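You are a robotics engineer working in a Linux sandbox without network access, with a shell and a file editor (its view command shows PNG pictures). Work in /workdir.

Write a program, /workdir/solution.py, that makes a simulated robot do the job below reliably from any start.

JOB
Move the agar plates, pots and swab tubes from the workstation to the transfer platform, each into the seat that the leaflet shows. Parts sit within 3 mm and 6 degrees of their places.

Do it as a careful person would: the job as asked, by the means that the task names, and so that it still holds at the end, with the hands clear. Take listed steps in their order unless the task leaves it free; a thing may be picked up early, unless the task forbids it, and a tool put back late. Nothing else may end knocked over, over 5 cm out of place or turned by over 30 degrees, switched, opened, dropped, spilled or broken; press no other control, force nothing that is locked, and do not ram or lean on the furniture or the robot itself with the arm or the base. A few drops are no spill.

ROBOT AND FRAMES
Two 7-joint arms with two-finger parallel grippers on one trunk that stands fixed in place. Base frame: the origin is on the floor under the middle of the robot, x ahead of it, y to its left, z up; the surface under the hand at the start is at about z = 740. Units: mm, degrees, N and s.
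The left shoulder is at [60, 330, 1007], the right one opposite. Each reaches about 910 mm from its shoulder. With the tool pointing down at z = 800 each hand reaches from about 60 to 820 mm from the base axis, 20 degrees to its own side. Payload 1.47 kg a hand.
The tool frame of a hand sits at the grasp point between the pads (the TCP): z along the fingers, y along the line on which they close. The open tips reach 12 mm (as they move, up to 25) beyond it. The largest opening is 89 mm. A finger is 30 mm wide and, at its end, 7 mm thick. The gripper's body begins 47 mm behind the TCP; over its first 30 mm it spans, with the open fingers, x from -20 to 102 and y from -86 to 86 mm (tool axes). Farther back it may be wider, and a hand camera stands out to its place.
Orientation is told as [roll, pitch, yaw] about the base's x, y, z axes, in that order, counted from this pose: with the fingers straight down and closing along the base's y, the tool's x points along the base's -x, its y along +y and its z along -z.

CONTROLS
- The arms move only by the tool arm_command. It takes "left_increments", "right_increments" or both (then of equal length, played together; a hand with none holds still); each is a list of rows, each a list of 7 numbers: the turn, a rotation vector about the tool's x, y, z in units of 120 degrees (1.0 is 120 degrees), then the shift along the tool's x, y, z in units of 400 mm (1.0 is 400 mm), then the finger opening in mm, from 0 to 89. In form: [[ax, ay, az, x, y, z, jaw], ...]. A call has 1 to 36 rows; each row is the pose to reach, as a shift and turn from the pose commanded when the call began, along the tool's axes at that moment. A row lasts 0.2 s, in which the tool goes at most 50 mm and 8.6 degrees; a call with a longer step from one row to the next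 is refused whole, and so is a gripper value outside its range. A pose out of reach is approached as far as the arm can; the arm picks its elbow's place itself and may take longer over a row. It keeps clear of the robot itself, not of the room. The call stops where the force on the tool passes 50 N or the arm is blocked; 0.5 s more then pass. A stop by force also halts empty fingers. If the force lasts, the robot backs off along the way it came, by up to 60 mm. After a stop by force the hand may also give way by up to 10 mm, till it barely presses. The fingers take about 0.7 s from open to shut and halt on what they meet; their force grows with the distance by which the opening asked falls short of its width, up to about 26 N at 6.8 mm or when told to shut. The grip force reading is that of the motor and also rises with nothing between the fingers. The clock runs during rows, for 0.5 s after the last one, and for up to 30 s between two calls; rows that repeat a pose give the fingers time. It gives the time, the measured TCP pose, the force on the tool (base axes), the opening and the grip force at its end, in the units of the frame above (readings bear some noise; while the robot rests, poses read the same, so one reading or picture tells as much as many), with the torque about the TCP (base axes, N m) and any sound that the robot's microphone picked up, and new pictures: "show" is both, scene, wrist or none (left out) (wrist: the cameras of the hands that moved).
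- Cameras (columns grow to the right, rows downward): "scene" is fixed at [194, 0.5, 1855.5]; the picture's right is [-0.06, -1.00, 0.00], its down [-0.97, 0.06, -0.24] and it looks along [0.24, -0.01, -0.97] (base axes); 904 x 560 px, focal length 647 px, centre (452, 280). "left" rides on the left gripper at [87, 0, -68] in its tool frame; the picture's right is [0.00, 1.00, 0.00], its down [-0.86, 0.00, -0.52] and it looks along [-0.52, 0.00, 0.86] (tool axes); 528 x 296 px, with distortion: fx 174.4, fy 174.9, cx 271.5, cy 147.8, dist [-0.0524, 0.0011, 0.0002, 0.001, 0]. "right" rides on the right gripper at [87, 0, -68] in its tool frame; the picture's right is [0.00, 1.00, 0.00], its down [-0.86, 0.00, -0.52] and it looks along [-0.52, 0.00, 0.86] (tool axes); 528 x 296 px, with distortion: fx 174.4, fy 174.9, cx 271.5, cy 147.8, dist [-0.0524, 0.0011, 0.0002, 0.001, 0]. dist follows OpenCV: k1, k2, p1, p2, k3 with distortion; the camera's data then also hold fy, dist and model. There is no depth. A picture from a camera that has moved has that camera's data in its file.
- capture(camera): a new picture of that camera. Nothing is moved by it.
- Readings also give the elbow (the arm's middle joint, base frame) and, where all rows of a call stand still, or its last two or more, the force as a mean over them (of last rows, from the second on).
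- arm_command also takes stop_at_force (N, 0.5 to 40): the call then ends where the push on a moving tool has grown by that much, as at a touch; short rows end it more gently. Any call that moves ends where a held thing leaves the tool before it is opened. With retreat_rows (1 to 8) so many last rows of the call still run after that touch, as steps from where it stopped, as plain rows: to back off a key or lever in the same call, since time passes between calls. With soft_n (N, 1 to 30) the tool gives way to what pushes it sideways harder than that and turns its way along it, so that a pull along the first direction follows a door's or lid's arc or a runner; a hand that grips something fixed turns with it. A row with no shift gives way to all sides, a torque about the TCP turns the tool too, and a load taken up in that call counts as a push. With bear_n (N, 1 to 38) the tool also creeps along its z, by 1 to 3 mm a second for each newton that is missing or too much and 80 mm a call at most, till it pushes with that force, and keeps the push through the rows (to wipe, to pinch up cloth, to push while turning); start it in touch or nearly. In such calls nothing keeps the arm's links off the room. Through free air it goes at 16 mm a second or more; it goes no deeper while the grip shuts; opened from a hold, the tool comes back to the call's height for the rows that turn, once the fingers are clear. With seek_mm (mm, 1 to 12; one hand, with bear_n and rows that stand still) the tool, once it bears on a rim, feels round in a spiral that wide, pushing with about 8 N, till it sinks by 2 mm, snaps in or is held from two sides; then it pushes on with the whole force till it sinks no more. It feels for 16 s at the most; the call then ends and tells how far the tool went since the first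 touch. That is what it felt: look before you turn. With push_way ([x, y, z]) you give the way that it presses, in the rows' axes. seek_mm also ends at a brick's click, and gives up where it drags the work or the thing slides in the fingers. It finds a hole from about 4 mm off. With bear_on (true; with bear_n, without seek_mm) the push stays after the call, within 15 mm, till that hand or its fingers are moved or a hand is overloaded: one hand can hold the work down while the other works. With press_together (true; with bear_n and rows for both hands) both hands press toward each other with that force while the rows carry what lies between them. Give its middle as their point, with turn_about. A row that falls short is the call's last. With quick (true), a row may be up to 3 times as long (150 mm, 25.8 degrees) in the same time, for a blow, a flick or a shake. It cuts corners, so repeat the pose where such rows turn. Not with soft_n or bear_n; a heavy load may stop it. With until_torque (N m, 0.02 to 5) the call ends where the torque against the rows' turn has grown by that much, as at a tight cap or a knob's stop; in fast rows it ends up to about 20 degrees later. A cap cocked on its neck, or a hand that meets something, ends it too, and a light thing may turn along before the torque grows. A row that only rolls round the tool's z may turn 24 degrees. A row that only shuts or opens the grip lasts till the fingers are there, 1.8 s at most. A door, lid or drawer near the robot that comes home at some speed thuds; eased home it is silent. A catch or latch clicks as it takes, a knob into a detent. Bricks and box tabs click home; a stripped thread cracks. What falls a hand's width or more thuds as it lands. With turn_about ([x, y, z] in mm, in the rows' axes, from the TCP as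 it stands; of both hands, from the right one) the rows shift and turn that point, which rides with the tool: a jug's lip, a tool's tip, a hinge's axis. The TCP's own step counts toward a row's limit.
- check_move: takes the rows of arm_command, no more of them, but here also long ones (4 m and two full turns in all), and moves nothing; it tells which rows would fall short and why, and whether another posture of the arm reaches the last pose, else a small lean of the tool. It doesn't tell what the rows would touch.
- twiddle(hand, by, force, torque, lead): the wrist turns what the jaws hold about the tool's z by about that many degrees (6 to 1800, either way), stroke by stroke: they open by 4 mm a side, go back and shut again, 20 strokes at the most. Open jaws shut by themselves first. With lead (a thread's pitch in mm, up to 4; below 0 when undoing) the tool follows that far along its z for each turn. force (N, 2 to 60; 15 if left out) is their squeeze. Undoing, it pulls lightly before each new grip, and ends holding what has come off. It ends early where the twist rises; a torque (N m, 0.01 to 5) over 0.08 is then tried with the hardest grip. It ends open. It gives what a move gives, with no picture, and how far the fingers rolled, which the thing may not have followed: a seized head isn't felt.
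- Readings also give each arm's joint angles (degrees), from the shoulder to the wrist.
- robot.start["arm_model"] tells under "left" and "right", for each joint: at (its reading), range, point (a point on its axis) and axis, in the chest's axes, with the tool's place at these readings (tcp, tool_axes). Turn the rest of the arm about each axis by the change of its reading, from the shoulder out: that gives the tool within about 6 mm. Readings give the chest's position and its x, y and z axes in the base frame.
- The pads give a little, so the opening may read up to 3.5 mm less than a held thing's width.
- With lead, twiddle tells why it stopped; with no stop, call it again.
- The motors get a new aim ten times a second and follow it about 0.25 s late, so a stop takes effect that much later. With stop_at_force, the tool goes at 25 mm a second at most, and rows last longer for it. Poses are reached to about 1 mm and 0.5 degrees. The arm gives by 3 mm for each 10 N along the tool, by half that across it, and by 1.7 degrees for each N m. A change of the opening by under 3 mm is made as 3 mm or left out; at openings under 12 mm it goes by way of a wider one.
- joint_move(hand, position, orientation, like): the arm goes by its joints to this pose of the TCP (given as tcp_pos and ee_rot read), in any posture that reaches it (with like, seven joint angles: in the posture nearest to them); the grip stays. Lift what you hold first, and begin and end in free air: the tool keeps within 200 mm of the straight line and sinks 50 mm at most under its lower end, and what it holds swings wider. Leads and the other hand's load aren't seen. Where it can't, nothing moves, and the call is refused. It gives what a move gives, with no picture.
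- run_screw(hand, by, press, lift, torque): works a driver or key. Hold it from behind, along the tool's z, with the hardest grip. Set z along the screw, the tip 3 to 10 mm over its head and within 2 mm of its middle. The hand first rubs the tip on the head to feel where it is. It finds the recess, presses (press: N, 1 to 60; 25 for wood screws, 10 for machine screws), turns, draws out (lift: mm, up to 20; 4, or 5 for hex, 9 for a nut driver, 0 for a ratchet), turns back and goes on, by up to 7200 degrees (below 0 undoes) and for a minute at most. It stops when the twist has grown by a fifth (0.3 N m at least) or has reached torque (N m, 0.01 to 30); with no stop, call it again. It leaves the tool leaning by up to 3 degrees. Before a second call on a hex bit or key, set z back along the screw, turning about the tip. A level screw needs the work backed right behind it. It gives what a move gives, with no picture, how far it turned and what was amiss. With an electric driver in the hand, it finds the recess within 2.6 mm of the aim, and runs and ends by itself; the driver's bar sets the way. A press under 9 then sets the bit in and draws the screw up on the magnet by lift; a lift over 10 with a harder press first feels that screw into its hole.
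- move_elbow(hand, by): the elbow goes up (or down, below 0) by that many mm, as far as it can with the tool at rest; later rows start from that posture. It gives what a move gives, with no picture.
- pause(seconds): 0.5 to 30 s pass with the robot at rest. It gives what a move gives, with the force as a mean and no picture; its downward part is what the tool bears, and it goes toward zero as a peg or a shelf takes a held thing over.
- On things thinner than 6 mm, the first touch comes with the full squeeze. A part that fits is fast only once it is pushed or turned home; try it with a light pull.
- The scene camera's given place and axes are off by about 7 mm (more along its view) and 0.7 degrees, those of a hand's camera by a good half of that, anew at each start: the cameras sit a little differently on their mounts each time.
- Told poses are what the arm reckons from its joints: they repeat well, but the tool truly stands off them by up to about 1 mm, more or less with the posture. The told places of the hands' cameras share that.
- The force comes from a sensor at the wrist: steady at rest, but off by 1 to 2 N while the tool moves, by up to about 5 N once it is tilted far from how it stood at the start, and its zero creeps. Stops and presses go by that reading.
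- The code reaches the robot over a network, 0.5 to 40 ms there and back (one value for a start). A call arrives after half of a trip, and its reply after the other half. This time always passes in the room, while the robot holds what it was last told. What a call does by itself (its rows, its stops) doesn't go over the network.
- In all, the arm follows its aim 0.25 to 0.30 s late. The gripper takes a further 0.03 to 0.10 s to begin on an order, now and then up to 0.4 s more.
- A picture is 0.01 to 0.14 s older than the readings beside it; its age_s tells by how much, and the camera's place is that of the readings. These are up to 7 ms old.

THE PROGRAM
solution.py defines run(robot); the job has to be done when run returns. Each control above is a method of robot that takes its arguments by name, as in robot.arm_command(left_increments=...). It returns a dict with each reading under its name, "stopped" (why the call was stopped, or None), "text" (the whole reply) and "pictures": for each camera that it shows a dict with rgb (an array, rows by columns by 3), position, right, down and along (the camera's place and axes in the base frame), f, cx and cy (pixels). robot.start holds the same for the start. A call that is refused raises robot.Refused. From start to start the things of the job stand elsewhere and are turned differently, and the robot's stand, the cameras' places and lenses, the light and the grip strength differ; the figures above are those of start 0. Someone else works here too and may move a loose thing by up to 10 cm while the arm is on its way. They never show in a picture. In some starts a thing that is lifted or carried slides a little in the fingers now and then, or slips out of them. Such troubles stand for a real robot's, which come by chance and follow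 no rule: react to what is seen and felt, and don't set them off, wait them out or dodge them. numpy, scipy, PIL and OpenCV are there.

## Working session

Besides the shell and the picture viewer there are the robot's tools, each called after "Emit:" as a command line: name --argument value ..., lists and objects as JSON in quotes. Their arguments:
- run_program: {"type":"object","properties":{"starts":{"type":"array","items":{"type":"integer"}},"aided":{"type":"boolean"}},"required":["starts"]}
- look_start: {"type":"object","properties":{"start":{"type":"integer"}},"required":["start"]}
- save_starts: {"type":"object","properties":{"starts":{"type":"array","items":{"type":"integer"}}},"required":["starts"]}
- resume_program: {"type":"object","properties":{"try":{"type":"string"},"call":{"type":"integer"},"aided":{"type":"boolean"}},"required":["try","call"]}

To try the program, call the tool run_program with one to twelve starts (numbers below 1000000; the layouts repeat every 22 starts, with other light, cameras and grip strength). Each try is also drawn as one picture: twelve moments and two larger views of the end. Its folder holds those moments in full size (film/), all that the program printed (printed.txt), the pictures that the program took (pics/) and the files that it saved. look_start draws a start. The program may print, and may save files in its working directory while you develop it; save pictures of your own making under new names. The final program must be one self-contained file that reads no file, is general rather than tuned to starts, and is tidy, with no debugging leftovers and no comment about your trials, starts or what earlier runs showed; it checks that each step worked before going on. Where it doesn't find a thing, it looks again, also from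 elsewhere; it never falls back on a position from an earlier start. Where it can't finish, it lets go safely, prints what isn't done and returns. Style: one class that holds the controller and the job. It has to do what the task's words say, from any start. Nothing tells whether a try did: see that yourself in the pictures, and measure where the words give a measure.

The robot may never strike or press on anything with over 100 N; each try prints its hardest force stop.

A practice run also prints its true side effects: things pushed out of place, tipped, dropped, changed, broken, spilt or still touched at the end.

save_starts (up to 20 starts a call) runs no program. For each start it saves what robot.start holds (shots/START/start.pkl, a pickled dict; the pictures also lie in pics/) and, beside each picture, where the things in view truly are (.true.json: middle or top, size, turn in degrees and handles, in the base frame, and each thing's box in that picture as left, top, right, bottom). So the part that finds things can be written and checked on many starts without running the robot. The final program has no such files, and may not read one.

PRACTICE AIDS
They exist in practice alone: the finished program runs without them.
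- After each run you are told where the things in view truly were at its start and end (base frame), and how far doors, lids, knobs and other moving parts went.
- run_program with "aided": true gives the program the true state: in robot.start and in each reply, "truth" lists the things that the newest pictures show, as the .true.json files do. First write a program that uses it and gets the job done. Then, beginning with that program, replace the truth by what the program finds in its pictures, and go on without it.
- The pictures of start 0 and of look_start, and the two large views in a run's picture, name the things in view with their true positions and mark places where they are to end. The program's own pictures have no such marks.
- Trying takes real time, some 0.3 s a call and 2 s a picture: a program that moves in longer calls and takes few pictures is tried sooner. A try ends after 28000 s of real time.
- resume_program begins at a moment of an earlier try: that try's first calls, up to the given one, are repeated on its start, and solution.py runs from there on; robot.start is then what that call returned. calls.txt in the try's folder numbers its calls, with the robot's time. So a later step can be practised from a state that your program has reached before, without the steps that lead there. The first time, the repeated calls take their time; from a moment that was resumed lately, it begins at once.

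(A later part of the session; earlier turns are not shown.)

```bash
cd /workdir; ls; ls runs | tail -8; wc -l src/cell.py; cat dev/rep.sh; cat dev/cfg.json; cat solution.py
```

```text
dev
pics
runs
shots
solution.py
src
start0
v
012_start4
012_start6
013_start0
014_start0
015_start0
016_start0
017_start1
017_start2
1600 src/cell.py
#!/bin/bash
# usage: rep.sh NNN
for d in /workdir/runs/$1_*; do echo "== $(basename $d)"; grep -E "FORCED|UNTANG|no truth|INV|SETBACK|SLID|SEEK|PRESS|NOT SIT|OTHER|SEARCHED|STOPPED|REFUSED|FAIL|MISSING|RESULT|Error|File|None|False|inspect \['" $d/dev.txt | sed 's/ cpu[0-9]*//' | cut -c1-${2:-190} | head -${3:-30}; done
{"p":[0,0,0],"invert":["yellow","brown"]}
import sys
sys.path.insert(0,'/workdir/src'); sys.path.insert(0,'/workdir/dev')
from exp3 import run
```

```bash
cd /workdir; sed -n 1,420p src/cell.py
```

```text
"""Load the transfer platform with agar plates, pots and swab tubes as its leaflet shows.

Both hand cameras are calibrated on the platform, the seats are read from the leaflet's plan, and
the parts are found by their colours. Each part is then taken with a grasp that is checked against
a model of the room, lowered into its seat by feel and checked by sight. A part that one arm cannot
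seat in one go is first set down where the other can take it. Units: mm, degrees and N.
"""
from itertools import permutations, product
from types import SimpleNamespace as Record

import cv2
import numpy as np
from scipy.spatial.transform import Rotation

HANDS = ("right", "left")
UP = np.array([0.0, 0.0, 1.0])
TOOL_DOWN = np.diag([-1.0, 1.0, -1.0])
WIDE_OPEN = 89.0

# The platform. Its frame lies on the table under the middle of the plate row, x toward its back.
FLOOR = 52.0
DECK = ((-45, 120), (-165, 165), (0, FLOOR))
PLATE_ROW = ((-44, 40.2), (-163.7, 163.7), (FLOOR, 56))
POT_BLOCK = ((56, 118.4), (-32.2, 162), (FLOOR, 66))
TUBE_BLOCK = ((56, 118.4), (-162.8, -34), (FLOOR, 79.8))
SIDE_WALL = ((-600, 600), (-900, -440), (0, 900))

# The parts, measured from their feet, in the order of the leaflet's steps. The mark is the coloured
# cylinder (radius, from, to), grips are (height, width) with the usual one first, the sprawl is how
# far from under its mark a leaning part may touch, and the seats run from left to right.
KINDS = (
    Record(name="agar plate", radius=28.5, height=16.0, mark=(26.0, 11.0, 11.6), sprawl=27.0,
           grips=((12, 57),), lean=25, bore=28.3, depth=4.0,
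           colours=("brown", "red", "yellow", "purple"),
           seats=((0, 117), (0, 39), (0, -39), (0, -117))),
    Record(name="pot", radius=21.0, height=71.0, mark=(20.9, 56.8, 70.6), sprawl=36.0,
           grips=((64, 42), (36, 37), (12, 37)), lean=45, bore=18.4, depth=14.0,
           colours=("green", "orange", "blue"), seats=((87, 126), (87, 63), (87, 0))),
    Record(name="swab tube", radius=7.5, height=85.0, mark=(7.3, 64.0, 85.0), sprawl=7.0,
           grips=((76, 15), (42, 13), (14, 13)), lean=62, bore=7.0, depth=27.8,
           colours=("pink", "black", "green"), seats=((87, -55), (87, -95), (87, -135))),
)
PLATE, POT, TUBE = KINDS

# Colours as shares of the table's brightness, with the range of their saturation.
COLOURS = {
    "brown": ((0.54, 0.43, 0.38), 0.12, 0.42), "red": ((0.72, 0.34, 0.33), 0.25, 9),
    "yellow": ((1.17, 1.06, 0.53), 0.25, 0.68), "purple": ((0.68, 0.48, 0.80), 0.15, 9),
    "green": ((0.38, 0.84, 0.50), 0.15, 9), "orange": ((1.30, 0.69, 0.33), 0.42, 9),
    "blue": ((0.38, 0.62, 1.11), 0.28, 9), "pink": ((1.30, 0.72, 1.00), 0.12, 9),
    "black": ((0.30, 0.30, 0.30), 0, 0.3), "amber": ((1.30, 0.98, 0.15), 0.6, 9),
}
# A plate's frosted underside is less saturated than this.
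PALE = {"brown": 0.15, "red": 0.35, "yellow": 0.39, "purple": 0.23}
TABLE_TINT = np.array([0.96, 1.02, 1.02])
SPECIMEN_HUE = 34.0

# The leaflet leans back from its lower edge and bears the platform's plan to scale.
SHEET_SIZE, SHEET_LEAN = (420.0, 305.0), 29.3
PLAN_SCALE, PLAN_ORIGIN = 0.373, (133.2, 55.0)

# The workstation, in the frame of its tube rack.
MAT = ((-251, 34), (-80, 190), (0, 6))
RACK = ((-18, 18), (-66, 66), (0, 32))
RACK_PITCH = 45.0
SWAB_BOX_HEIGHT = 80.0

# Where parts are looked for, and where one may be set down on its way.
BENCH = ((180, 1050), (-750, 650))
STAGING = tuple(product(range(350, 531, 30), range(-240, 151, 30)))

# A plate that lies upside down is turned by this angle and let go with its foot this high.
FLIP, FLIP_HEIGHT = 112.0, 47.0

LEAST_FLEX = 0.1
MOVES_PER_PART = 12
ROUNDS = 3

ANGLES = np.linspace(0, 2 * np.pi, 32, endpoint=False)
RING = np.column_stack([np.cos(ANGLES), np.sin(ANGLES), 0 * ANGLES])
ZOOM = 2


class Setback(Exception):
    """A step did not work out; the job goes on from what is seen next."""


class Refusal(Setback):
    """The robot refused a move."""


class Loader:
    """The controller and the job."""

    def __init__(self, robot):
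        self.robot = robot
        self.state = robot.start
        self.jaw = dict.fromkeys(HANDS, WIDE_OPEN)
        self.mount = {hand: np.zeros(6) for hand in HANDS}
        self.arms = {hand: self.arm_geometry(hand) for hand in HANDS}
        self.white = {hand: self.table_white(robot.start["pictures"][hand]) for hand in HANDS}
        self.table = 740.0
        self.platform = self.leaflet = self.rack = self.swab_box = None
        self.parts = []
        self.load = None
        self.parked = set()
        self.seater = "right"
        self.overview = []

    # ---------------------------------------------------------------- geometry

    @staticmethod
    def unit(vector):
        return vector / (np.linalg.norm(vector, axis=-1, keepdims=True) + 1e-12)

    @staticmethod
    def turn(axes, angles):
        return Rotation.from_euler(axes, angles, degrees=True).as_matrix()

    @staticmethod
    def angle(a, b):
        return np.degrees(np.arctan2(np.linalg.norm(np.cross(a, b), axis=-1), (a * b).sum(-1)))

    def attitude(self, lean, heading):
        """Tool axes with a level closing line; a positive lean lifts the camera's side."""
        return self.turn("yz", [lean, heading]) @ TOOL_DOWN

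    @staticmethod
    def frame_along(axis):
        """The least rotation that takes the vertical onto the axis."""
        x, y, z = axis
        k = 1 / (1 + z)
        return np.array([[1 - k * x * x, -k * x * y, x], [-k * x * y, 1 - k * y * y, y], [-x, -y, z]])

    def placed(self, place, points):
        """Base coordinates of points given in the frame (x, y, z, yaw) of a fixture."""
        return np.asarray(points, float) @ self.turn("z", place[3]).T + place[:3]

    def within(self, place, points):
        return (np.asarray(points, float) - place[:3]) @ self.turn("z", place[3])

    def cylinder(self, foot, axis, radius, heights):
        ring = RING @ self.frame_along(axis if axis[2] >= 0 else -axis).T * radius
        return np.vstack([foot + axis * height + ring for height in heights])

    @staticmethod
    def on_sheet(right, up):
        """Points of the leaflet's face in the leaflet's frame."""
        right, up = np.broadcast_arrays(right, up)
        lean = np.radians(SHEET_LEAN)
        return np.stack([up * np.sin(lean), -right, up * np.cos(lean)], -1)

    def on_plan(self, points):
        """Where the leaflet draws points of the platform."""
        points = np.asarray(points, float)
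        return self.on_sheet(PLAN_ORIGIN[0] - PLAN_SCALE * points[..., 1],
                             PLAN_ORIGIN[1] + PLAN_SCALE * points[..., 0])

    @staticmethod
    def solve(misfit, start, prior, spread, scale, noise, rounds):
        """Robust least squares with a Gaussian prior; a spread of zero holds a value fixed."""
        x, spread = np.array(start, float), np.asarray(spread, float)
        free = np.flatnonzero(spread)
        for _ in range(rounds):
            errors = misfit(x)
            slope = np.column_stack([(misfit(x + 0.01 * np.eye(len(x))[i]) - errors) / 0.01
                                     for i in free])
            weighted = slope.T / (1 + (errors / scale) ** 2) / noise ** 2
            stiffness = spread[free] ** -2.0
            x[free] -= np.linalg.solve(weighted @ slope + np.diag(stiffness),
                                       weighted @ errors + stiffness * (x - prior)[free])
        return x

    # ---------------------------------------------------------------- the robot and the room

    def arm_geometry(self, hand):
        model = self.robot.start["arm_model"][hand]
        points, axes = np.array(model["point"]), np.array(model["axis"])
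        shoulder, elbow, wrist = points[[1, 3, 5]]
        to_tool, along = model["tcp"] - wrist, np.array(model["tool_axes"])[2]
        bend = self.angle(wrist - elbow, axes[4])
        return Record(shoulder=shoulder + self.robot.start["chest position"],
                      upper=np.linalg.norm(elbow - shoulder), fore=np.linalg.norm(wrist - elbow),
                      bend=np.radians(min(bend, 180 - bend)), tool=abs(to_tool @ along),
                      offset=np.linalg.norm(np.cross(to_tool, along)))

    def posture(self, hand, places, axes):
        """The elbow-up postures for many tool poses, and whether the arm can take them."""
        arm, along = self.arms[hand], axes[:, :, 2]
        hub = places - arm.tool * along - arm.shoulder
        hinge = np.cross(UP, self.unit(hub * [1, 1, 0]))
        for _ in range(10):
            hinge = self.unit(hinge - along * (hinge * along).sum(1, keepdims=True))
            crank = np.cross(along, hinge)
            wrist = hub - arm.offset * crank
            span = np.linalg.norm(wrist, axis=1)
            out = self.unit(wrist * [1, 1, 0])
            side = np.cross(UP, out)
            cosine = (arm.fore ** 2 + span ** 2 - arm.upper ** 2) / (2 * arm.fore * span)
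            slope = (np.arcsin(wrist[:, 2] / span) - np.arccos(np.clip(cosine, -1, 1)))[:, None]
            forearm = out * np.cos(slope - arm.bend) + UP * np.sin(slope - arm.bend)
            cross = np.cross(forearm, along)
            cross *= np.where((cross * side).sum(1, keepdims=True) < 0, -1, 1)
            hinge = hinge + self.unit(cross + 0.03 * side)
        hinge = self.unit(hinge)
        slack = arm.upper + arm.fore - span
        twist, roll = self.angle(hinge, side), self.angle(axes[:, :, 0], crank)
        bent = (np.cross(forearm, along) * side).sum(1) > LEAST_FLEX
        wrist = wrist + arm.shoulder
        return Record(wrist=wrist, forearm=forearm, hinge=hinge, slack=slack, twist=twist,
                      flex=self.angle(forearm, along),
                      elbow_height=wrist[:, 2] - arm.fore * np.sin(slope[:, 0]),
                      ok=(slack > 2.5) & (span > 190) & (roll < 163) & (twist < 75) & bent)

    @staticmethod
    def fingertip(width):
        """How far the fingertips reach beyond the TCP at this opening."""
        return np.sqrt(55.0 ** 2 - (width / 2 - 9) ** 2) - 29.4

    def hand_pieces(self, width):
        """Points on the convex pieces of the hand, in tool axes; the finger blades come first."""
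        tip, gap = self.fingertip(width), width / 2
        finger = [((-15, 15, gap, gap + 7, tip), (-15, 15, gap, gap + 11, tip - 36)),
                  ((-15, 15, gap, gap + 15, tip - 36), (-13, 13, gap + 3, gap + 41, tip - 60)),
                  ((-13, 13, gap + 3, gap + 41, tip - 66), (-12, 12, 20, 58, -97))]
        body = [((-20, 20, -50, 50, -47), (-38, 38, -44, 44, -150)),
                ((76, 104, -15, 15, -58), (76, 112, -15, 15, -100)),
                ((76, 90, -6, 6, -82), (32, 46, -6, 6, -122)),
                ((-64, -36, -25, 25, -78), (-64, -36, -25, 25, -120))]
        pieces = []
        for (near, far), signs in [(f, (1, -1)) for f in finger] + [(b, (1,)) for b in body]:
            near, far = np.array(near, float), np.array(far, float)
            sizes = (far[1] - far[0], far[3] - far[2], near[4] - far[4])
            a, b, c = np.meshgrid(*[np.linspace(0, 1, int(size / 14) + 2) for size in sizes])
            skin = (a % 1 == 0) | (b % 1 == 0) | (c == 0)
            a, b, ends = a[skin], b[skin], near + (far - near) * c[skin, None]
            points = np.column_stack([ends[:, 0] + (ends[:, 1] - ends[:, 0]) * a,
                                      ends[:, 2] + (ends[:, 3] - ends[:, 2]) * b, ends[:, 4]])
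            pieces += [points * [1, sign, 1] for sign in signs]
        return pieces

    def hand_balls(self, width, load=None):
        """The hand, with what it holds, as centres in tool axes and radii."""
        pieces = self.hand_pieces(width)
        radii = [np.full(len(piece), 0.0 if i < 2 else 3.0) for i, piece in enumerate(pieces)]
        pieces.append(np.outer([-165, -195, -225, -255], UP))
        radii.append(np.full(4, 48.0))
        if load:
            kind = load.part.kind
            heights = np.linspace(0, kind.height, int(kind.height / 20) + 2)
            pieces.append(np.vstack([self.cylinder(load.foot, load.axis, radius, heights)[::3]
                                     for radius in (kind.radius, kind.radius / 2)]))
            radii.append(np.zeros(len(pieces[-1])))
        return np.vstack(pieces), np.concatenate(radii)

    def block(self, place, spans):
        spans = np.array(spans, float)
        return Record(centre=self.placed(place, spans.mean(1)), axes=self.turn("z", place[3]),
                      half=np.ptp(spans, axis=1) / 2, round=False, top=place[2] + spans[2, 1])

    def solid(self, part):
        kind = part.kind
        centre = part.foot + part.axis * kind.height / 2
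        rise = kind.height / 2 * abs(part.axis[2]) + kind.radius * np.hypot(*part.axis[:2])
        return Record(centre=centre, axes=self.frame_along(part.axis), round=True,
                      half=np.array([kind.radius, kind.height / 2]), top=centre[2] + rise)

    def obstacles(self, hand=None, but=()):
        """All known solids except the given parts; with a hand, also the other arm."""
        solids = [self.block(np.array([0, 0, self.table, 0]), ((0, 2000), (-2000, 2000), (-99, 0)))]
        if self.platform is not None:
            solids += [self.block(self.platform, spans)
                       for spans in (DECK, PLATE_ROW, POT_BLOCK, TUBE_BLOCK, SIDE_WALL)]
        if self.rack is not None:
            solids += [self.block(self.rack, spans) for spans in (MAT, RACK)]
        if self.swab_box:
            solids.append(self.swab_box)
        if self.leaflet is not None:
            width, length = SHEET_SIZE
            middle, top = self.placed(self.leaflet, self.on_sheet(0, np.array([0.5, 1]) * length))
            axes = self.turn("yz", [SHEET_LEAN, self.leaflet[3]])
            solids.append(Record(centre=middle, axes=axes, round=False, top=top[2],
                                 half=np.array([4, width / 2 + 2, length / 2 + 2])))
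            solids.append(self.block(self.leaflet, ((105, 195), (-width / 2, width / 2), (0, 170))))
        solids += [self.solid(part) for part in self.parts if part.foot is not None
                   and part.name not in but and not (self.load and part is self.load.part)]
        if hand:
            place = self.pose(HANDS[hand == "right"])[0]
            solids.append(Record(centre=place + 150 * UP, axes=np.eye(3), round=True,
                                 half=np.array([115, 180]), top=place[2] + 330))
        return solids

    @staticmethod
    def distance(solid, points):
        local = (points - solid.centre) @ solid.axes
        if solid.round:
            local = np.column_stack([np.hypot(local[:, 0], local[:, 1]), local[:, 2]])
        excess = np.abs(local) - solid.half
        return np.linalg.norm(np.maximum(excess, 0), axis=1) + np.minimum(excess.max(1), 0)

    def clearance(self, hand, places, axes, balls, solids, enough=30.0):
        """The least gap between the arm and the solids over these poses; -99 if out of reach."""
        arm = self.posture(hand, places, axes)
        if not arm.ok.all():
            return -99.0
        links = [arm.wrist + 45 * arm.hinge, arm.wrist - 45 * arm.hinge,
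                 (arm.wrist + places - 170 * axes[:, :, 2]) / 2]
        links += [arm.wrist - back * arm.forearm for back in (70, 130, 190, 250)]
        points = np.vstack([(balls[0] @ axes.transpose(0, 2, 1) + places[:, None]).reshape(-1, 3),
                            *links])
        radii = np.concatenate([np.tile(balls[1], len(places)),
                                np.repeat([50, 50, 48, 60, 60, 60, 60], len(places))])
        lowest, gap = points[:, 2] - radii, enough
        for solid in solids:
            near = lowest < solid.top + gap
            if near.any():
                gap = min(gap, (self.distance(solid, points[near]) - radii[near]).min())
        return gap

    # ---------------------------------------------------------------- motion

    def pose(self, hand):
        return (np.array(self.state[hand + "_tcp_pos"]),
                self.turn("xyz", self.state[hand + "_ee_rot"]) @ TOOL_DOWN)

    def bearing(self, hand, place):
        offset = place - self.arms[hand].shoulder
        return np.degrees(np.arctan2(offset[1], offset[0]))

    def polar(self, hand, place, axes):
        """Bearing, radius and height about the shoulder; roll, lean and heading off the bearing."""
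        roll, lean, heading = Rotation.from_matrix(axes @ TOOL_DOWN).as_euler("xyz", degrees=True)
        bearing = self.bearing(hand, place)
        radius = np.linalg.norm((place - self.arms[hand].shoulder)[:2])
        return np.array([bearing, radius, place[2], roll, lean, (heading - bearing) % 360])

    def polar_now(self, hand):
        """As polar, with the heading on the side of the last joint's stop where that joint is."""
        now = self.polar(hand, *self.pose(hand))
        by_joint = 180 + self.state[hand + "_joint angles"][6] * (1 if hand == "left" else -1)
        now[5] += 360 * round((by_joint - now[5]) / 360)
        return now

    def sweep(self, hand, corners, share=1.0):
        """Poses a share of a row apart on a path that runs straight in polar terms."""
        rows = []
        for a, b in zip(corners, corners[1:]):
            change = b - a
            length = np.linalg.norm([np.radians(change[0]) * max(a[1], b[1]), *change[1:3]])
            spin = np.hypot(abs(change[0] + change[5]) + abs(change[3]), change[4])
            count = int(np.ceil(max(length / 42, spin / 7.8, 1e-3) / share))
            rows += [a + change * (i + 1) / count for i in range(count)]
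        bearing, radius, height, roll, lean, heading = np.array(rows).T
        x, y, _ = self.arms[hand].shoulder
        places = np.column_stack([x + radius * np.cos(np.radians(bearing)),
                                  y + radius * np.sin(np.radians(bearing)), height])
        angles = np.column_stack([roll, lean, bearing + heading])
        return places, self.turn("xyz", angles) @ TOOL_DOWN

    def route(self, hand, start, goal, balls, solids):
        """The lowest clear way up, across and down between two polar poses, or None."""
        def gap(*corners):
            return self.clearance(hand, *self.sweep(hand, [corners[0], *corners], 0.5), balls, solids)

        def drop(corner):
            axes = self.sweep(hand, [corner, corner])[1][0]
            return -((balls[0] @ axes.T)[:, 2] - balls[1]).min()

        def above(end, height, margin):
            least = min(gap(end), margin) - 2
            for inward, aside, extra in product((0, 40, 100, 200), (0, 3, -3), (0, 20)):
                corner = end + [aside, -inward, max(height - end[2], 0) + extra, 0, 0, 0]
                corner[5] = np.clip(corner[5], 22, 338)
                if gap(corner) > margin and gap(end, corner) > least:
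                    return corner
            return None

        if gap(goal) < 0:
            return None
        unknown = not self.parts or any(part.foot is None for part in self.parts)
        lowest = self.table + max(drop(start), drop(goal)) + (
            160 if unknown else 35 if self.load else 90)
        # Between places at the back, a load goes round by the front, where the table is open.
        ends = self.sweep(hand, [start, start, goal])[0][[0, -1]]
        at_back = self.load and self.within(self.platform, ends)[:, 0].min() > PLATE_ROW[0][1]
        for margin, plumb, rise in product((24, 12), (False, True), (0, 20, 45, 75, 120, 200)):
            a, b = (above(end, lowest + rise, margin) for end in (start, goal))
            if a is None or b is None:
                continue
            for radius in (430, 480, np.inf) if at_back else (np.inf, 480):
                inner = np.array([a, b])
                inner[:, 1] = np.minimum(inner[:, 1], radius)
                inner[:, 3:5] *= not plumb
                corners = [a, b] if np.array_equal(inner, [a, b]) else [a, *inner, b]
                if gap(*corners) > margin:
                    return [start, *corners, goal]
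        return None

    def rows(self, hand, origin, places, axes):
        turns = Rotation.from_matrix(origin[1].T @ axes).as_rotvec(degrees=True) / 120
        shifts = (places - origin[0]) @ origin[1] / 400
        return np.column_stack([turns, shifts, np.full(len(places), self.jaw[hand])]).tolist()

    def play(self, hand, places, axes, settle=0, **options):
        """Run through the poses. Tells whether the call was stopped."""
        index = np.r_[:len(places), [len(places) - 1] * settle].astype(int)
        origin = self.pose(hand)
        self.parked.discard(hand)
        for piece in np.array_split(index, -(-len(index) // 36)):
            rows = self.rows(hand, origin, places[piece], axes[piece])
            self.command(self.robot.arm_command, **{hand + "_increments": rows}, **options)
            if self.state["stopped"]:
                return True
            origin = places[piece[-1]], axes[piece[-1]]
        return False

    def command(self, control, **arguments):
        """Call a control. A refusal is a setback, and so is a lost load."""
        try:
            self.state = control(**arguments)
```

```bash
cd /workdir; sed -n 420,820p src/cell.py
```

```text
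            self.state = control(**arguments)
        except self.robot.Refused as refusal:
            raise Refusal(f"a move was refused ({refusal})") from refusal
        load = self.load
        if load and (self.state[load.hand + "_width"] < load.width - 6
                     or "left the tool" in (self.state["stopped"] or "")):
            self.load, load.part.dropped = None, True
            self.lose(load.part, self.pose(load.hand)[0])
            raise Setback(f"the {load.part.name} slipped out of the fingers")

    def slide(self, hand, place, axes=None, step=40.0, **options):
        """Go straight to a pose. Tells whether the call was stopped."""
        start, start_axes = self.pose(hand)
        turn = Rotation.from_matrix(start_axes.T @ (start_axes if axes is None else axes))
        count = int(np.ceil(max(np.linalg.norm(place - start) / step,
                                np.degrees(turn.magnitude()) / 7.8, 1e-3)))
        shares = np.arange(1, count + 1)[:, None] / count
        return self.play(hand, start + (place - start) * shares,
                         start_axes @ Rotation.from_rotvec(turn.as_rotvec() * shares).as_matrix(),
                         **options)

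    def lower(self, hand, place, axes, force=4.0):
        """Come over the place, then sink to it until something is felt. Tells whether it was."""
        start = self.pose(hand)[0]
        offset = np.linalg.norm((place - start)[:2])
        if offset > 2.5:
            self.slide(hand, np.r_[place[:2], start[2]], axes)
            start = self.pose(hand)[0]
        count = max(2, int(np.ceil(abs(start[2] - place[2]) / 4)))
        places = np.tile(place, (count, 1))
        places[:, 2] = np.linspace(start[2], place[2], count + 1)[1:]
        return self.play(hand, places, np.tile(axes, (count, 1, 1)), stop_at_force=force)

    def set_jaw(self, hand, width):
        self.jaw[hand] = float(np.clip(width, 0, WIDE_OPEN))
        self.slide(hand, self.pose(hand)[0], settle=2)

    def raise_elbow(self, hand):
        place, axes = self.pose(hand)
        sag = (self.posture(hand, place[None], axes[None]).elbow_height[0]
               - self.state[hand + "_elbow"][2])
        if sag > 15:
            try:
                self.command(self.robot.move_elbow, hand=hand, by=float(sag))
            except Refusal:
                return

    def tangled(self, hand):
        joints = self.state[hand + "_joint angles"]
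        return abs(joints[2]) > 65 or abs(joints[4]) > 115

    def untangle(self, hand, heading):
        """Untwist the arm in a pose with the upper arm plumb, where that hardly moves the tool."""
        start, side = self.polar_now(hand), 1 if hand == "left" else -1
        plumb = np.array([start[0], 465, self.table + 230, 0, 0, np.clip(heading, 40, 320)])
        (place,), (axes,) = self.sweep(hand, [plumb, plumb])
        if abs(self.state[hand + "_joint angles"][4]) > 115:
            self.slide(hand, self.pose(hand)[0] + 150 * UP)
        else:
            self.cross(hand, place, axes)
        orientation = Rotation.from_matrix(axes @ TOOL_DOWN).as_euler("xyz", degrees=True)
        joints = np.array([-side * plumb[0], 0, 0, 118, 0, 62, side * (plumb[5] - 180)])
        self.command(self.robot.joint_move, hand=hand, position=place.tolist(),
                     orientation=orientation.tolist(), like=joints.tolist())

    def travel(self, hand, place, axes, width=None):
        """Go to a pose in free air, with the other arm out of the way."""
        self.park(HANDS[hand == "right"])
        self.reach(hand, place, axes, width)

    def reach(self, hand, place, axes, width=None):
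        """Go to a pose in free air and arrive with the arm untwisted."""
        if not self.tangled(hand):
            self.cross(hand, place, axes, width)
        if self.tangled(hand):
            self.untangle(hand, self.polar(hand, place, axes)[5])
            self.cross(hand, place, axes, width)
        self.raise_elbow(hand)

    def cross(self, hand, place, axes, width=None):
        """Go up, across and down to a pose."""
        start, goal = self.polar_now(hand), self.polar(hand, place, axes)
        widest = max(self.state[hand + "_width"], width or 0)
        corners = self.route(hand, start, goal, self.hand_balls(widest, self.load),
                             self.obstacles(hand))
        if corners is None:
            raise Setback(f"the {hand} hand finds no clear way")
        if corners[1][2] > start[2] + 1 and (width or self.load):
            if self.play(hand, *self.sweep(hand, corners[:2])):
                raise Setback(f"the {hand} hand was held up")
            corners[:2] = [self.polar_now(hand)]
        if width:
            self.jaw[hand] = min(width, WIDE_OPEN)
        stopped = self.play(hand, *self.sweep(hand, corners), settle=1)
        if stopped or np.linalg.norm(self.pose(hand)[0] - place) > 8:
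            raise Setback(f"the {hand} hand did not get where it should")

    def park(self, hand):
        if hand not in self.parked:
            place = self.arms[hand].shoulder + [215, 70 if hand == "left" else -70, 40]
            heading = 90 if self.polar_now(hand)[5] < 180 else 270
            self.reach(hand, place, self.attitude(0, self.bearing(hand, place) + heading))
            self.parked.add(hand)

    # ---------------------------------------------------------------- pictures

    def camera(self, view, mount=None):
        """The camera's true place and axes: those that were told, corrected for its mount."""
        if mount is None:
            return view.camera
        return (view.place + view.axes @ mount[:3],
                view.axes @ Rotation.from_rotvec(mount[3:], degrees=True).as_matrix())

    def project(self, view, points, mount=None):
        """Pixels of points; those well outside the field of view land outside the picture."""
        place, axes = self.camera(view, mount)
        local = (points - place) @ axes
        depth = np.maximum(local[..., 2], 1e-3)
        x, y = local[..., 0] / depth, local[..., 1] / depth
        shrink = np.minimum(1, 2.4 / np.maximum(np.hypot(x, y), 1e-9))
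        x, y = x * shrink, y * shrink
        k1, k2, p1, p2, k3 = view.dist
        r2 = x * x + y * y
        gain = 1 + r2 * (k1 + r2 * (k2 + r2 * k3))
        bent = np.stack([x * gain + 2 * p1 * x * y + p2 * (r2 + 2 * x * x),
                         y * gain + 2 * p2 * x * y + p1 * (r2 + 2 * y * y)], -1)
        return bent * view.lens[[0, 1], [0, 1]] + view.lens[:2, 2]

    def rays(self, view, pixels):
        flat = cv2.undistortPoints(np.array(pixels, float).reshape(-1, 1, 2), view.lens, view.dist)
        return self.unit(np.insert(flat[:, 0], 2, 1, axis=1) @ view.camera[1].T)

    def at_height(self, view, pixels, height):
        place, rays = view.camera[0], self.rays(view, pixels)
        return place + rays * (height - place[2]) / np.minimum(rays[:, 2:], -0.02)

    @staticmethod
    def sample(image, pixels):
        flat = pixels.reshape(-1, pixels.shape[-2], 2).astype(np.float32)
        values = cv2.remap(image, flat, None, cv2.INTER_LINEAR, borderMode=cv2.BORDER_REPLICATE)
        return values.reshape(pixels.shape[:-1] + image.shape[2:])

    def shown(self, view, pixels):
        """Which pixels lie in the picture and clear of the hand."""
        return self.sample(view.free, pixels) > 0.99

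    def as_view(self, picture, hand=None):
        axes = np.column_stack([picture["right"], picture["down"], picture["along"]])
        lens = np.array([[picture["f"], 0, picture["cx"]],
                         [0, picture.get("fy", picture["f"]), picture["cy"]], [0, 0, 1]])
        place, axes = np.array(picture["position"], float), Rotation.from_matrix(axes).as_matrix()
        return Record(hand=hand, place=place, axes=axes, camera=(place, axes), lens=lens,
                      dist=np.array(picture.get("dist", np.zeros(5)), float))

    def table_white(self, picture):
        """The camera's reading for a neutral grey as bright as the table in front of the robot."""
        grid = np.array(list(product(range(300, 480, 12), range(-300, 450, 12), [740])), float)
        x, y = self.project(self.as_view(picture), grid).round().astype(int).T
        height, width = picture["rgb"].shape[:2]
        inside = (x >= 0) & (x < width) & (y >= 0) & (y < 0.55 * height)
        return np.median(picture["rgb"][y[inside], x[inside]], axis=0) / TABLE_TINT

    def look(self, hand):
        picture = self.robot.capture(camera=hand)["pictures"][hand]
        view = self.as_view(picture, hand)
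        view.image = cv2.GaussianBlur((picture["rgb"] / self.white[hand]).astype(np.float32),
                                      (0, 0), 0.6)
        view.tool, view.width = self.pose(hand), self.state[hand + "_width"]
        self.prepare(view)
        return view

    def prepare(self, view):
        """Apply the camera's mount to a view and mask the hand in it."""
        hidden = np.zeros(view.image.shape[:2], np.uint8)
        place, axes = view.camera = self.camera(view, self.mount[view.hand])
        for piece in self.hand_pieces(view.width)[:7]:
            points = piece @ view.tool[1].T + view.tool[0]
            pixels = self.project(view, points[(points - place) @ axes[:, 2] > 12])
            cv2.fillConvexPoly(hidden, cv2.convexHull(pixels.round().astype(np.int32)), 1)
        hidden[[0, -1]] = hidden[:, [0, -1]] = 1
        size = 5 if self.mount[view.hand].any() else 15
        view.free = 1 - cv2.dilate(hidden, np.ones((size, size))).astype(np.float32)
        view.blobs = {}

    @staticmethod
    def chroma(rgb):
        """Hue and strength of colours as complex numbers."""
        rgb = np.asarray(rgb)
        red, green, blue = rgb[..., 0], rgb[..., 1], rgb[..., 2]
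        return red - (green + blue) / 2 + 0.866j * (green - blue)

    def saturation(self, rgb):
        return np.abs(self.chroma(rgb)) / (rgb.max(-1) + 0.04)

    def blobs(self, view, colour, faint=False):
        """The patches of one colour, each with how far it extends in every direction."""
        if (colour, faint) in view.blobs:
            return view.blobs[colour, faint]
        rgb, least, most = COLOURS[colour]
        least *= 0.4 if faint else 1
        chroma, value = self.chroma(view.image), view.image.max(2)
        saturation = self.saturation(view.image)
        free = view.free.copy()
        if colour == "black":
            closed = cv2.morphologyEx(np.minimum(value, 1), cv2.MORPH_CLOSE, np.ones((41, 41)))
            score, floor = (closed - value) / (closed + 0.04) * free, 0.22
        else:
            turned = chroma / self.chroma(rgb) * abs(self.chroma(rgb))
            score, floor = turned.real - 1.5 * np.abs(turned.imag), 0.025 if faint else 0.035
            rival = ((saturation > most) & (score > 0.1)).astype(np.uint8)
            free[cv2.dilate(cv2.erode(rival, np.ones((2, 2))), np.ones((7, 7))) > 0] = 0
        score = cv2.GaussianBlur(score.astype(np.float32), (0, 0), 0.5)
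        crest = np.maximum(0.5 * cv2.dilate(score, np.ones((5, 5))), floor)
        fine = cv2.resize(score - crest, None, fx=ZOOM, fy=ZOOM, interpolation=cv2.INTER_LINEAR)
        mask = (fine > 0) & (cv2.resize(free, None, fx=ZOOM, fy=ZOOM) > 0.5)
        mask = cv2.morphologyEx(mask.astype(np.uint8), cv2.MORPH_OPEN, np.ones((3, 3)))
        inner = cv2.erode(free, np.ones((3, 3)))
        found = []
        for contour in cv2.findContours(mask, cv2.RETR_EXTERNAL, cv2.CHAIN_APPROX_NONE)[0]:
            area = cv2.contourArea(contour) / ZOOM ** 2
            if area < 10:
                continue
            outline = (contour[:, 0] + 0.5) / ZOOM - 0.5
            along = outline @ RING[:, :2].T
            tips = outline[along.argmax(0)]
            middle = (outline.min(0) + outline.max(0)) / 2
            core = middle + (tips - middle) * np.array([0.25, 0.5, 0.75])[:, None, None]
            if not least <= np.percentile(self.sample(saturation, core), 70) <= most:
                continue
            valid = self.sample(inner, tips) > 0.99
            if valid.mean() > 0.3:
                found.append(Record(view=view, outline=outline, middle=middle, area=area, valid=valid,
                                    whole=valid.mean(), extent=along.max(0) + 0.25 / ZOOM))
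        view.blobs[colour, faint] = found
        return found

    def extent(self, view, points, mount=None):
        return (self.project(view, points, mount) @ RING[:, :2].T).max(0)

    @staticmethod
    def compare(blob, expected):
        """How far a blob is shifted from expected extents, how much larger, and how far off in all."""
        design = np.column_stack([RING[:, :2], np.ones(len(RING))])[blob.valid]
        gaps = (blob.extent - expected)[blob.valid]
        *shift, growth = np.linalg.solve(design.T @ design + np.diag([0.01, 0.01, 2]), design.T @ gaps)
        return np.array(shift), growth, np.abs(gaps - design[:, :2] @ shift).mean()

    def hidden(self, view, points, solids):
        """Which points lie behind one of the solids."""
        sight = view.camera[0] - points
        steps = np.arange(6, min(400, np.linalg.norm(sight, axis=1).min()), 5)
        probes = (points[:, None] + self.unit(sight)[:, None] * steps[:, None]).reshape(-1, 3)
        blocked = np.zeros(len(probes), bool)
        for solid in solids:
            low = probes[:, 2] < solid.top + 1
            blocked[low] |= self.distance(solid, probes[low]) < 1.5
        return blocked.reshape(len(points), -1).any(1)

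    def look_at(self, hand, target, distance, lean, heading):
        """A picture with the tool aimed at the target, or from as near as the arm gets; or None.

        The heading counts from the direction in which the arm stretches.
        """
        self.park(HANDS[hand == "right"])
        axes = self.attitude(lean, self.bearing(hand, target) + heading)
        inward = self.unit((self.arms[hand].shoulder - target) * [1, 1, 0])
        balls, solids = self.hand_balls(WIDE_OPEN), self.obstacles(hand)
        for back, rise in product(range(0, 401, 25), (0, 40)):
            place = target - distance * axes[:, 2] + back * inward + rise * UP
            if (self.posture(hand, place[None], axes[None]).slack[0] > 15
                    and self.clearance(hand, place[None], axes[None], balls, solids) > 18):
                try:
                    self.reach(hand, place, axes, WIDE_OPEN)
                except Setback:
                    return None
                return self.look(hand)
        return None

    def looks(self, hand, lookouts):
        return [view for view in (self.look_at(hand, *where) for where in lookouts) if view]

    # ---------------------------------------------------------------- platform and leaflet

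    @staticmethod
    def polygon(corners, spacing):
        """Points along the sides of a polygon, and the directions of the sides there."""
        corners = np.array(corners, float)
        points, tangents = [], []
        for a, b in zip(corners, np.roll(corners, -1, axis=0)):
            length = np.linalg.norm(b - a)
            shares = np.linspace(0, 1, int(length / spacing) + 3)[1:-1, None]
            points.append(a + (b - a) * shares)
            tangents.append(np.tile((b - a) / length, (len(shares), 1)))
        return np.vstack(points), np.vstack(tangents)

    def platform_outline(self):
        curves = [self.polygon([(x0, y0, z), (x0, y1, z), (x1, y1, z), (x1, y0, z)], 6)
                  for (x0, x1), (y0, y1), (_, z) in (PLATE_ROW, POT_BLOCK, TUBE_BLOCK)]
        curves += [(RING * kind.bore + [x, y, FLOOR + kind.depth], np.cross(UP, RING))
                   for kind in KINDS for x, y in kind.seats]
        return [np.vstack(column) for column in zip(*curves)]

    def plan_outline(self):
        (x0, x1), (y0, y1), _ = DECK
        rings = [RING * kind.radius + [x, y, 0] for kind in (PLATE, POT) for x, y in kind.seats]
        curves = [self.polygon(self.on_plan(ring[::2]), 99) for ring in rings]
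        curves.append(self.polygon(self.on_plan([(x0, y0), (x0, y1), (x1, y1), (x1, y0)]), 4))
        half, length = SHEET_SIZE[0] / 2, SHEET_SIZE[1]
        curves.append(self.polygon(self.on_sheet(np.array([-half, half, half, -half]),
                                                 np.array([3, 3, length, length])), 12))
        return [np.vstack(column) for column in zip(*curves)]

    def edges(self, view, points, tangents, mount, reach):
        """For model points, the strongest edges within reach pixels across their curves."""
        pixels = self.project(view, points, mount)
        normals = self.unit(self.project(view, points + tangents, mount) - pixels)[:, ::-1] * [-1, 1]
        steps = np.arange(-reach - 1, reach + 1.01, 0.25)
        profile = self.sample(view.image, pixels[:, None] + normals[:, None] * steps[:, None])
        slope, steps = np.linalg.norm(profile[:, 8:] - profile[:, :-8], axis=2), steps[4:-4]
        best = (slope * np.exp(-0.5 * (steps / reach) ** 2)).argmax(1)
        found = pixels + normals * steps[best, None]
        good = ((best > 0) & (best < len(steps) - 1) & (slope.max(1) > 0.08)
                & self.shown(view, pixels) & self.shown(view, found))
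        return good, found[good], normals[good]

    def align(self, views, outline, start, prior, spread, reaches):
        """Fit a fixture's place (4 values) and the camera's mount (6) to the edges in the views.

        Gives those values and the number of edge points that agree with them.
        """
        x = np.array(start, float)
        for reach in reaches:
            points, tangents = self.placed(x, outline[0]), outline[1] @ self.turn("z", x[3]).T
            matches = [self.edges(view, points, tangents, x[4:], reach) for view in views]

            def misfit(trial):
                moved = self.placed(trial, outline[0])
                return np.concatenate([
                    ((self.project(view, moved[good], trial[4:]) - found) * normals).sum(1)
                    for view, (good, found, normals) in zip(views, matches)])

            x = self.solve(misfit, x, prior, spread, reach / 4, 1.5, 3)
        return x, int((np.abs(misfit(x)) < 0.6).sum())

    def spot_platform(self, view):
        """The platform's rough place from its amber block and what lies beside it, or None."""
        spans = np.array(TUBE_BLOCK, float)
        corners, middle = np.array(list(product(*spans))), spans.mean(1)
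        dark = [(87, y, POT_BLOCK[2][1]) for y in (-25, 32, 95)]
        light = [(x, y, PLATE_ROW[2][1]) for x in (-30, 30) for y in (-78, 0, 78)]
        options = []
        for blob, yaw in product(self.blobs(view, "amber"), range(-180, 180, 6)):
            if blob.whole < 0.55 or blob.area < 300:
                continue
            centre = self.at_height(view, blob.middle, self.table + middle[2])[0]
            place = np.r_[centre - self.turn("z", yaw) @ middle, yaw]
            expected = self.extent(view, self.placed(place, corners))
            shift, _, misfit = self.compare(blob, expected)
            place[:3] += self.at_height(view, blob.middle + shift, centre[2])[0] - centre
            pixels = self.project(view, self.placed(place, dark + light))
            values, shown = self.sample(view.image, pixels).mean(1), self.shown(view, pixels)
            expected_dark = np.arange(len(values)) < len(dark)
            agree = np.where(expected_dark, values < 0.55, (values > 0.6) & (values < 1.45))
            if (misfit < 0.16 * expected.mean() and shown[expected_dark].any() and shown.mean() > 0.5
                    and agree[shown].mean() > 0.85):
                options.append((misfit / expected.mean(), place))
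        return min(options, key=lambda option: option[0])[1] if options else None

    def calibrate(self, hand, views, settled):
        """Fit the hand camera's mount on the platform, and the platform too unless it is settled."""
        corners = np.array(list(product(*TUBE_BLOCK)), float)
        prior = np.r_[self.platform, np.zeros(6)]
        spread = np.r_[[0] * 4 if settled else [40, 40, 0.7, 10], 6, 6, 8, 0.7, 0.7, 0.7]
        blocks = []
        for view in views:
            expected = self.extent(view, self.placed(prior, corners))
            gaps = [(np.abs(blob.extent - expected)[blob.valid].mean(), i)
                    for i, blob in enumerate(self.blobs(view, "amber")) if blob.whole > 0.4]
            if gaps and min(gaps)[0] < 18:
                blocks.append(self.blobs(view, "amber")[min(gaps)[1]])
        x = prior
        if blocks:
            def misfit(trial):
                moved = self.placed(trial, corners)
                return np.concatenate([(self.extent(b.view, moved, trial[4:]) - b.extent)[b.valid]
                                       for b in blocks])

            for scale in (8, 3, 1):
                x = self.solve(misfit, x, prior, spread, scale, 2, 3)
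        x, agreeing = self.align(views, self.platform_outline(), x, prior, spread, (5, 4, 3, 2, 2))
        if agreeing < 110 * len(views):
            return False
        self.platform, self.table, self.mount[hand] = x[:4], x[2], x[4:]
        for view in views:
            self.prepare(view)
        return True

    def spot_leaflet(self, views):
        """The leaflet's place from the look of its plan, or None."""
        patches = [([(x, y) for x in (66, 108) for y in (-45, -75, -115, -152)], COLOURS["amber"][0]),
                   ([(x, y) for x in (64, 110) for y in (-22, 32, 95, 154)], (0.25, 0.25, 0.25)),
```

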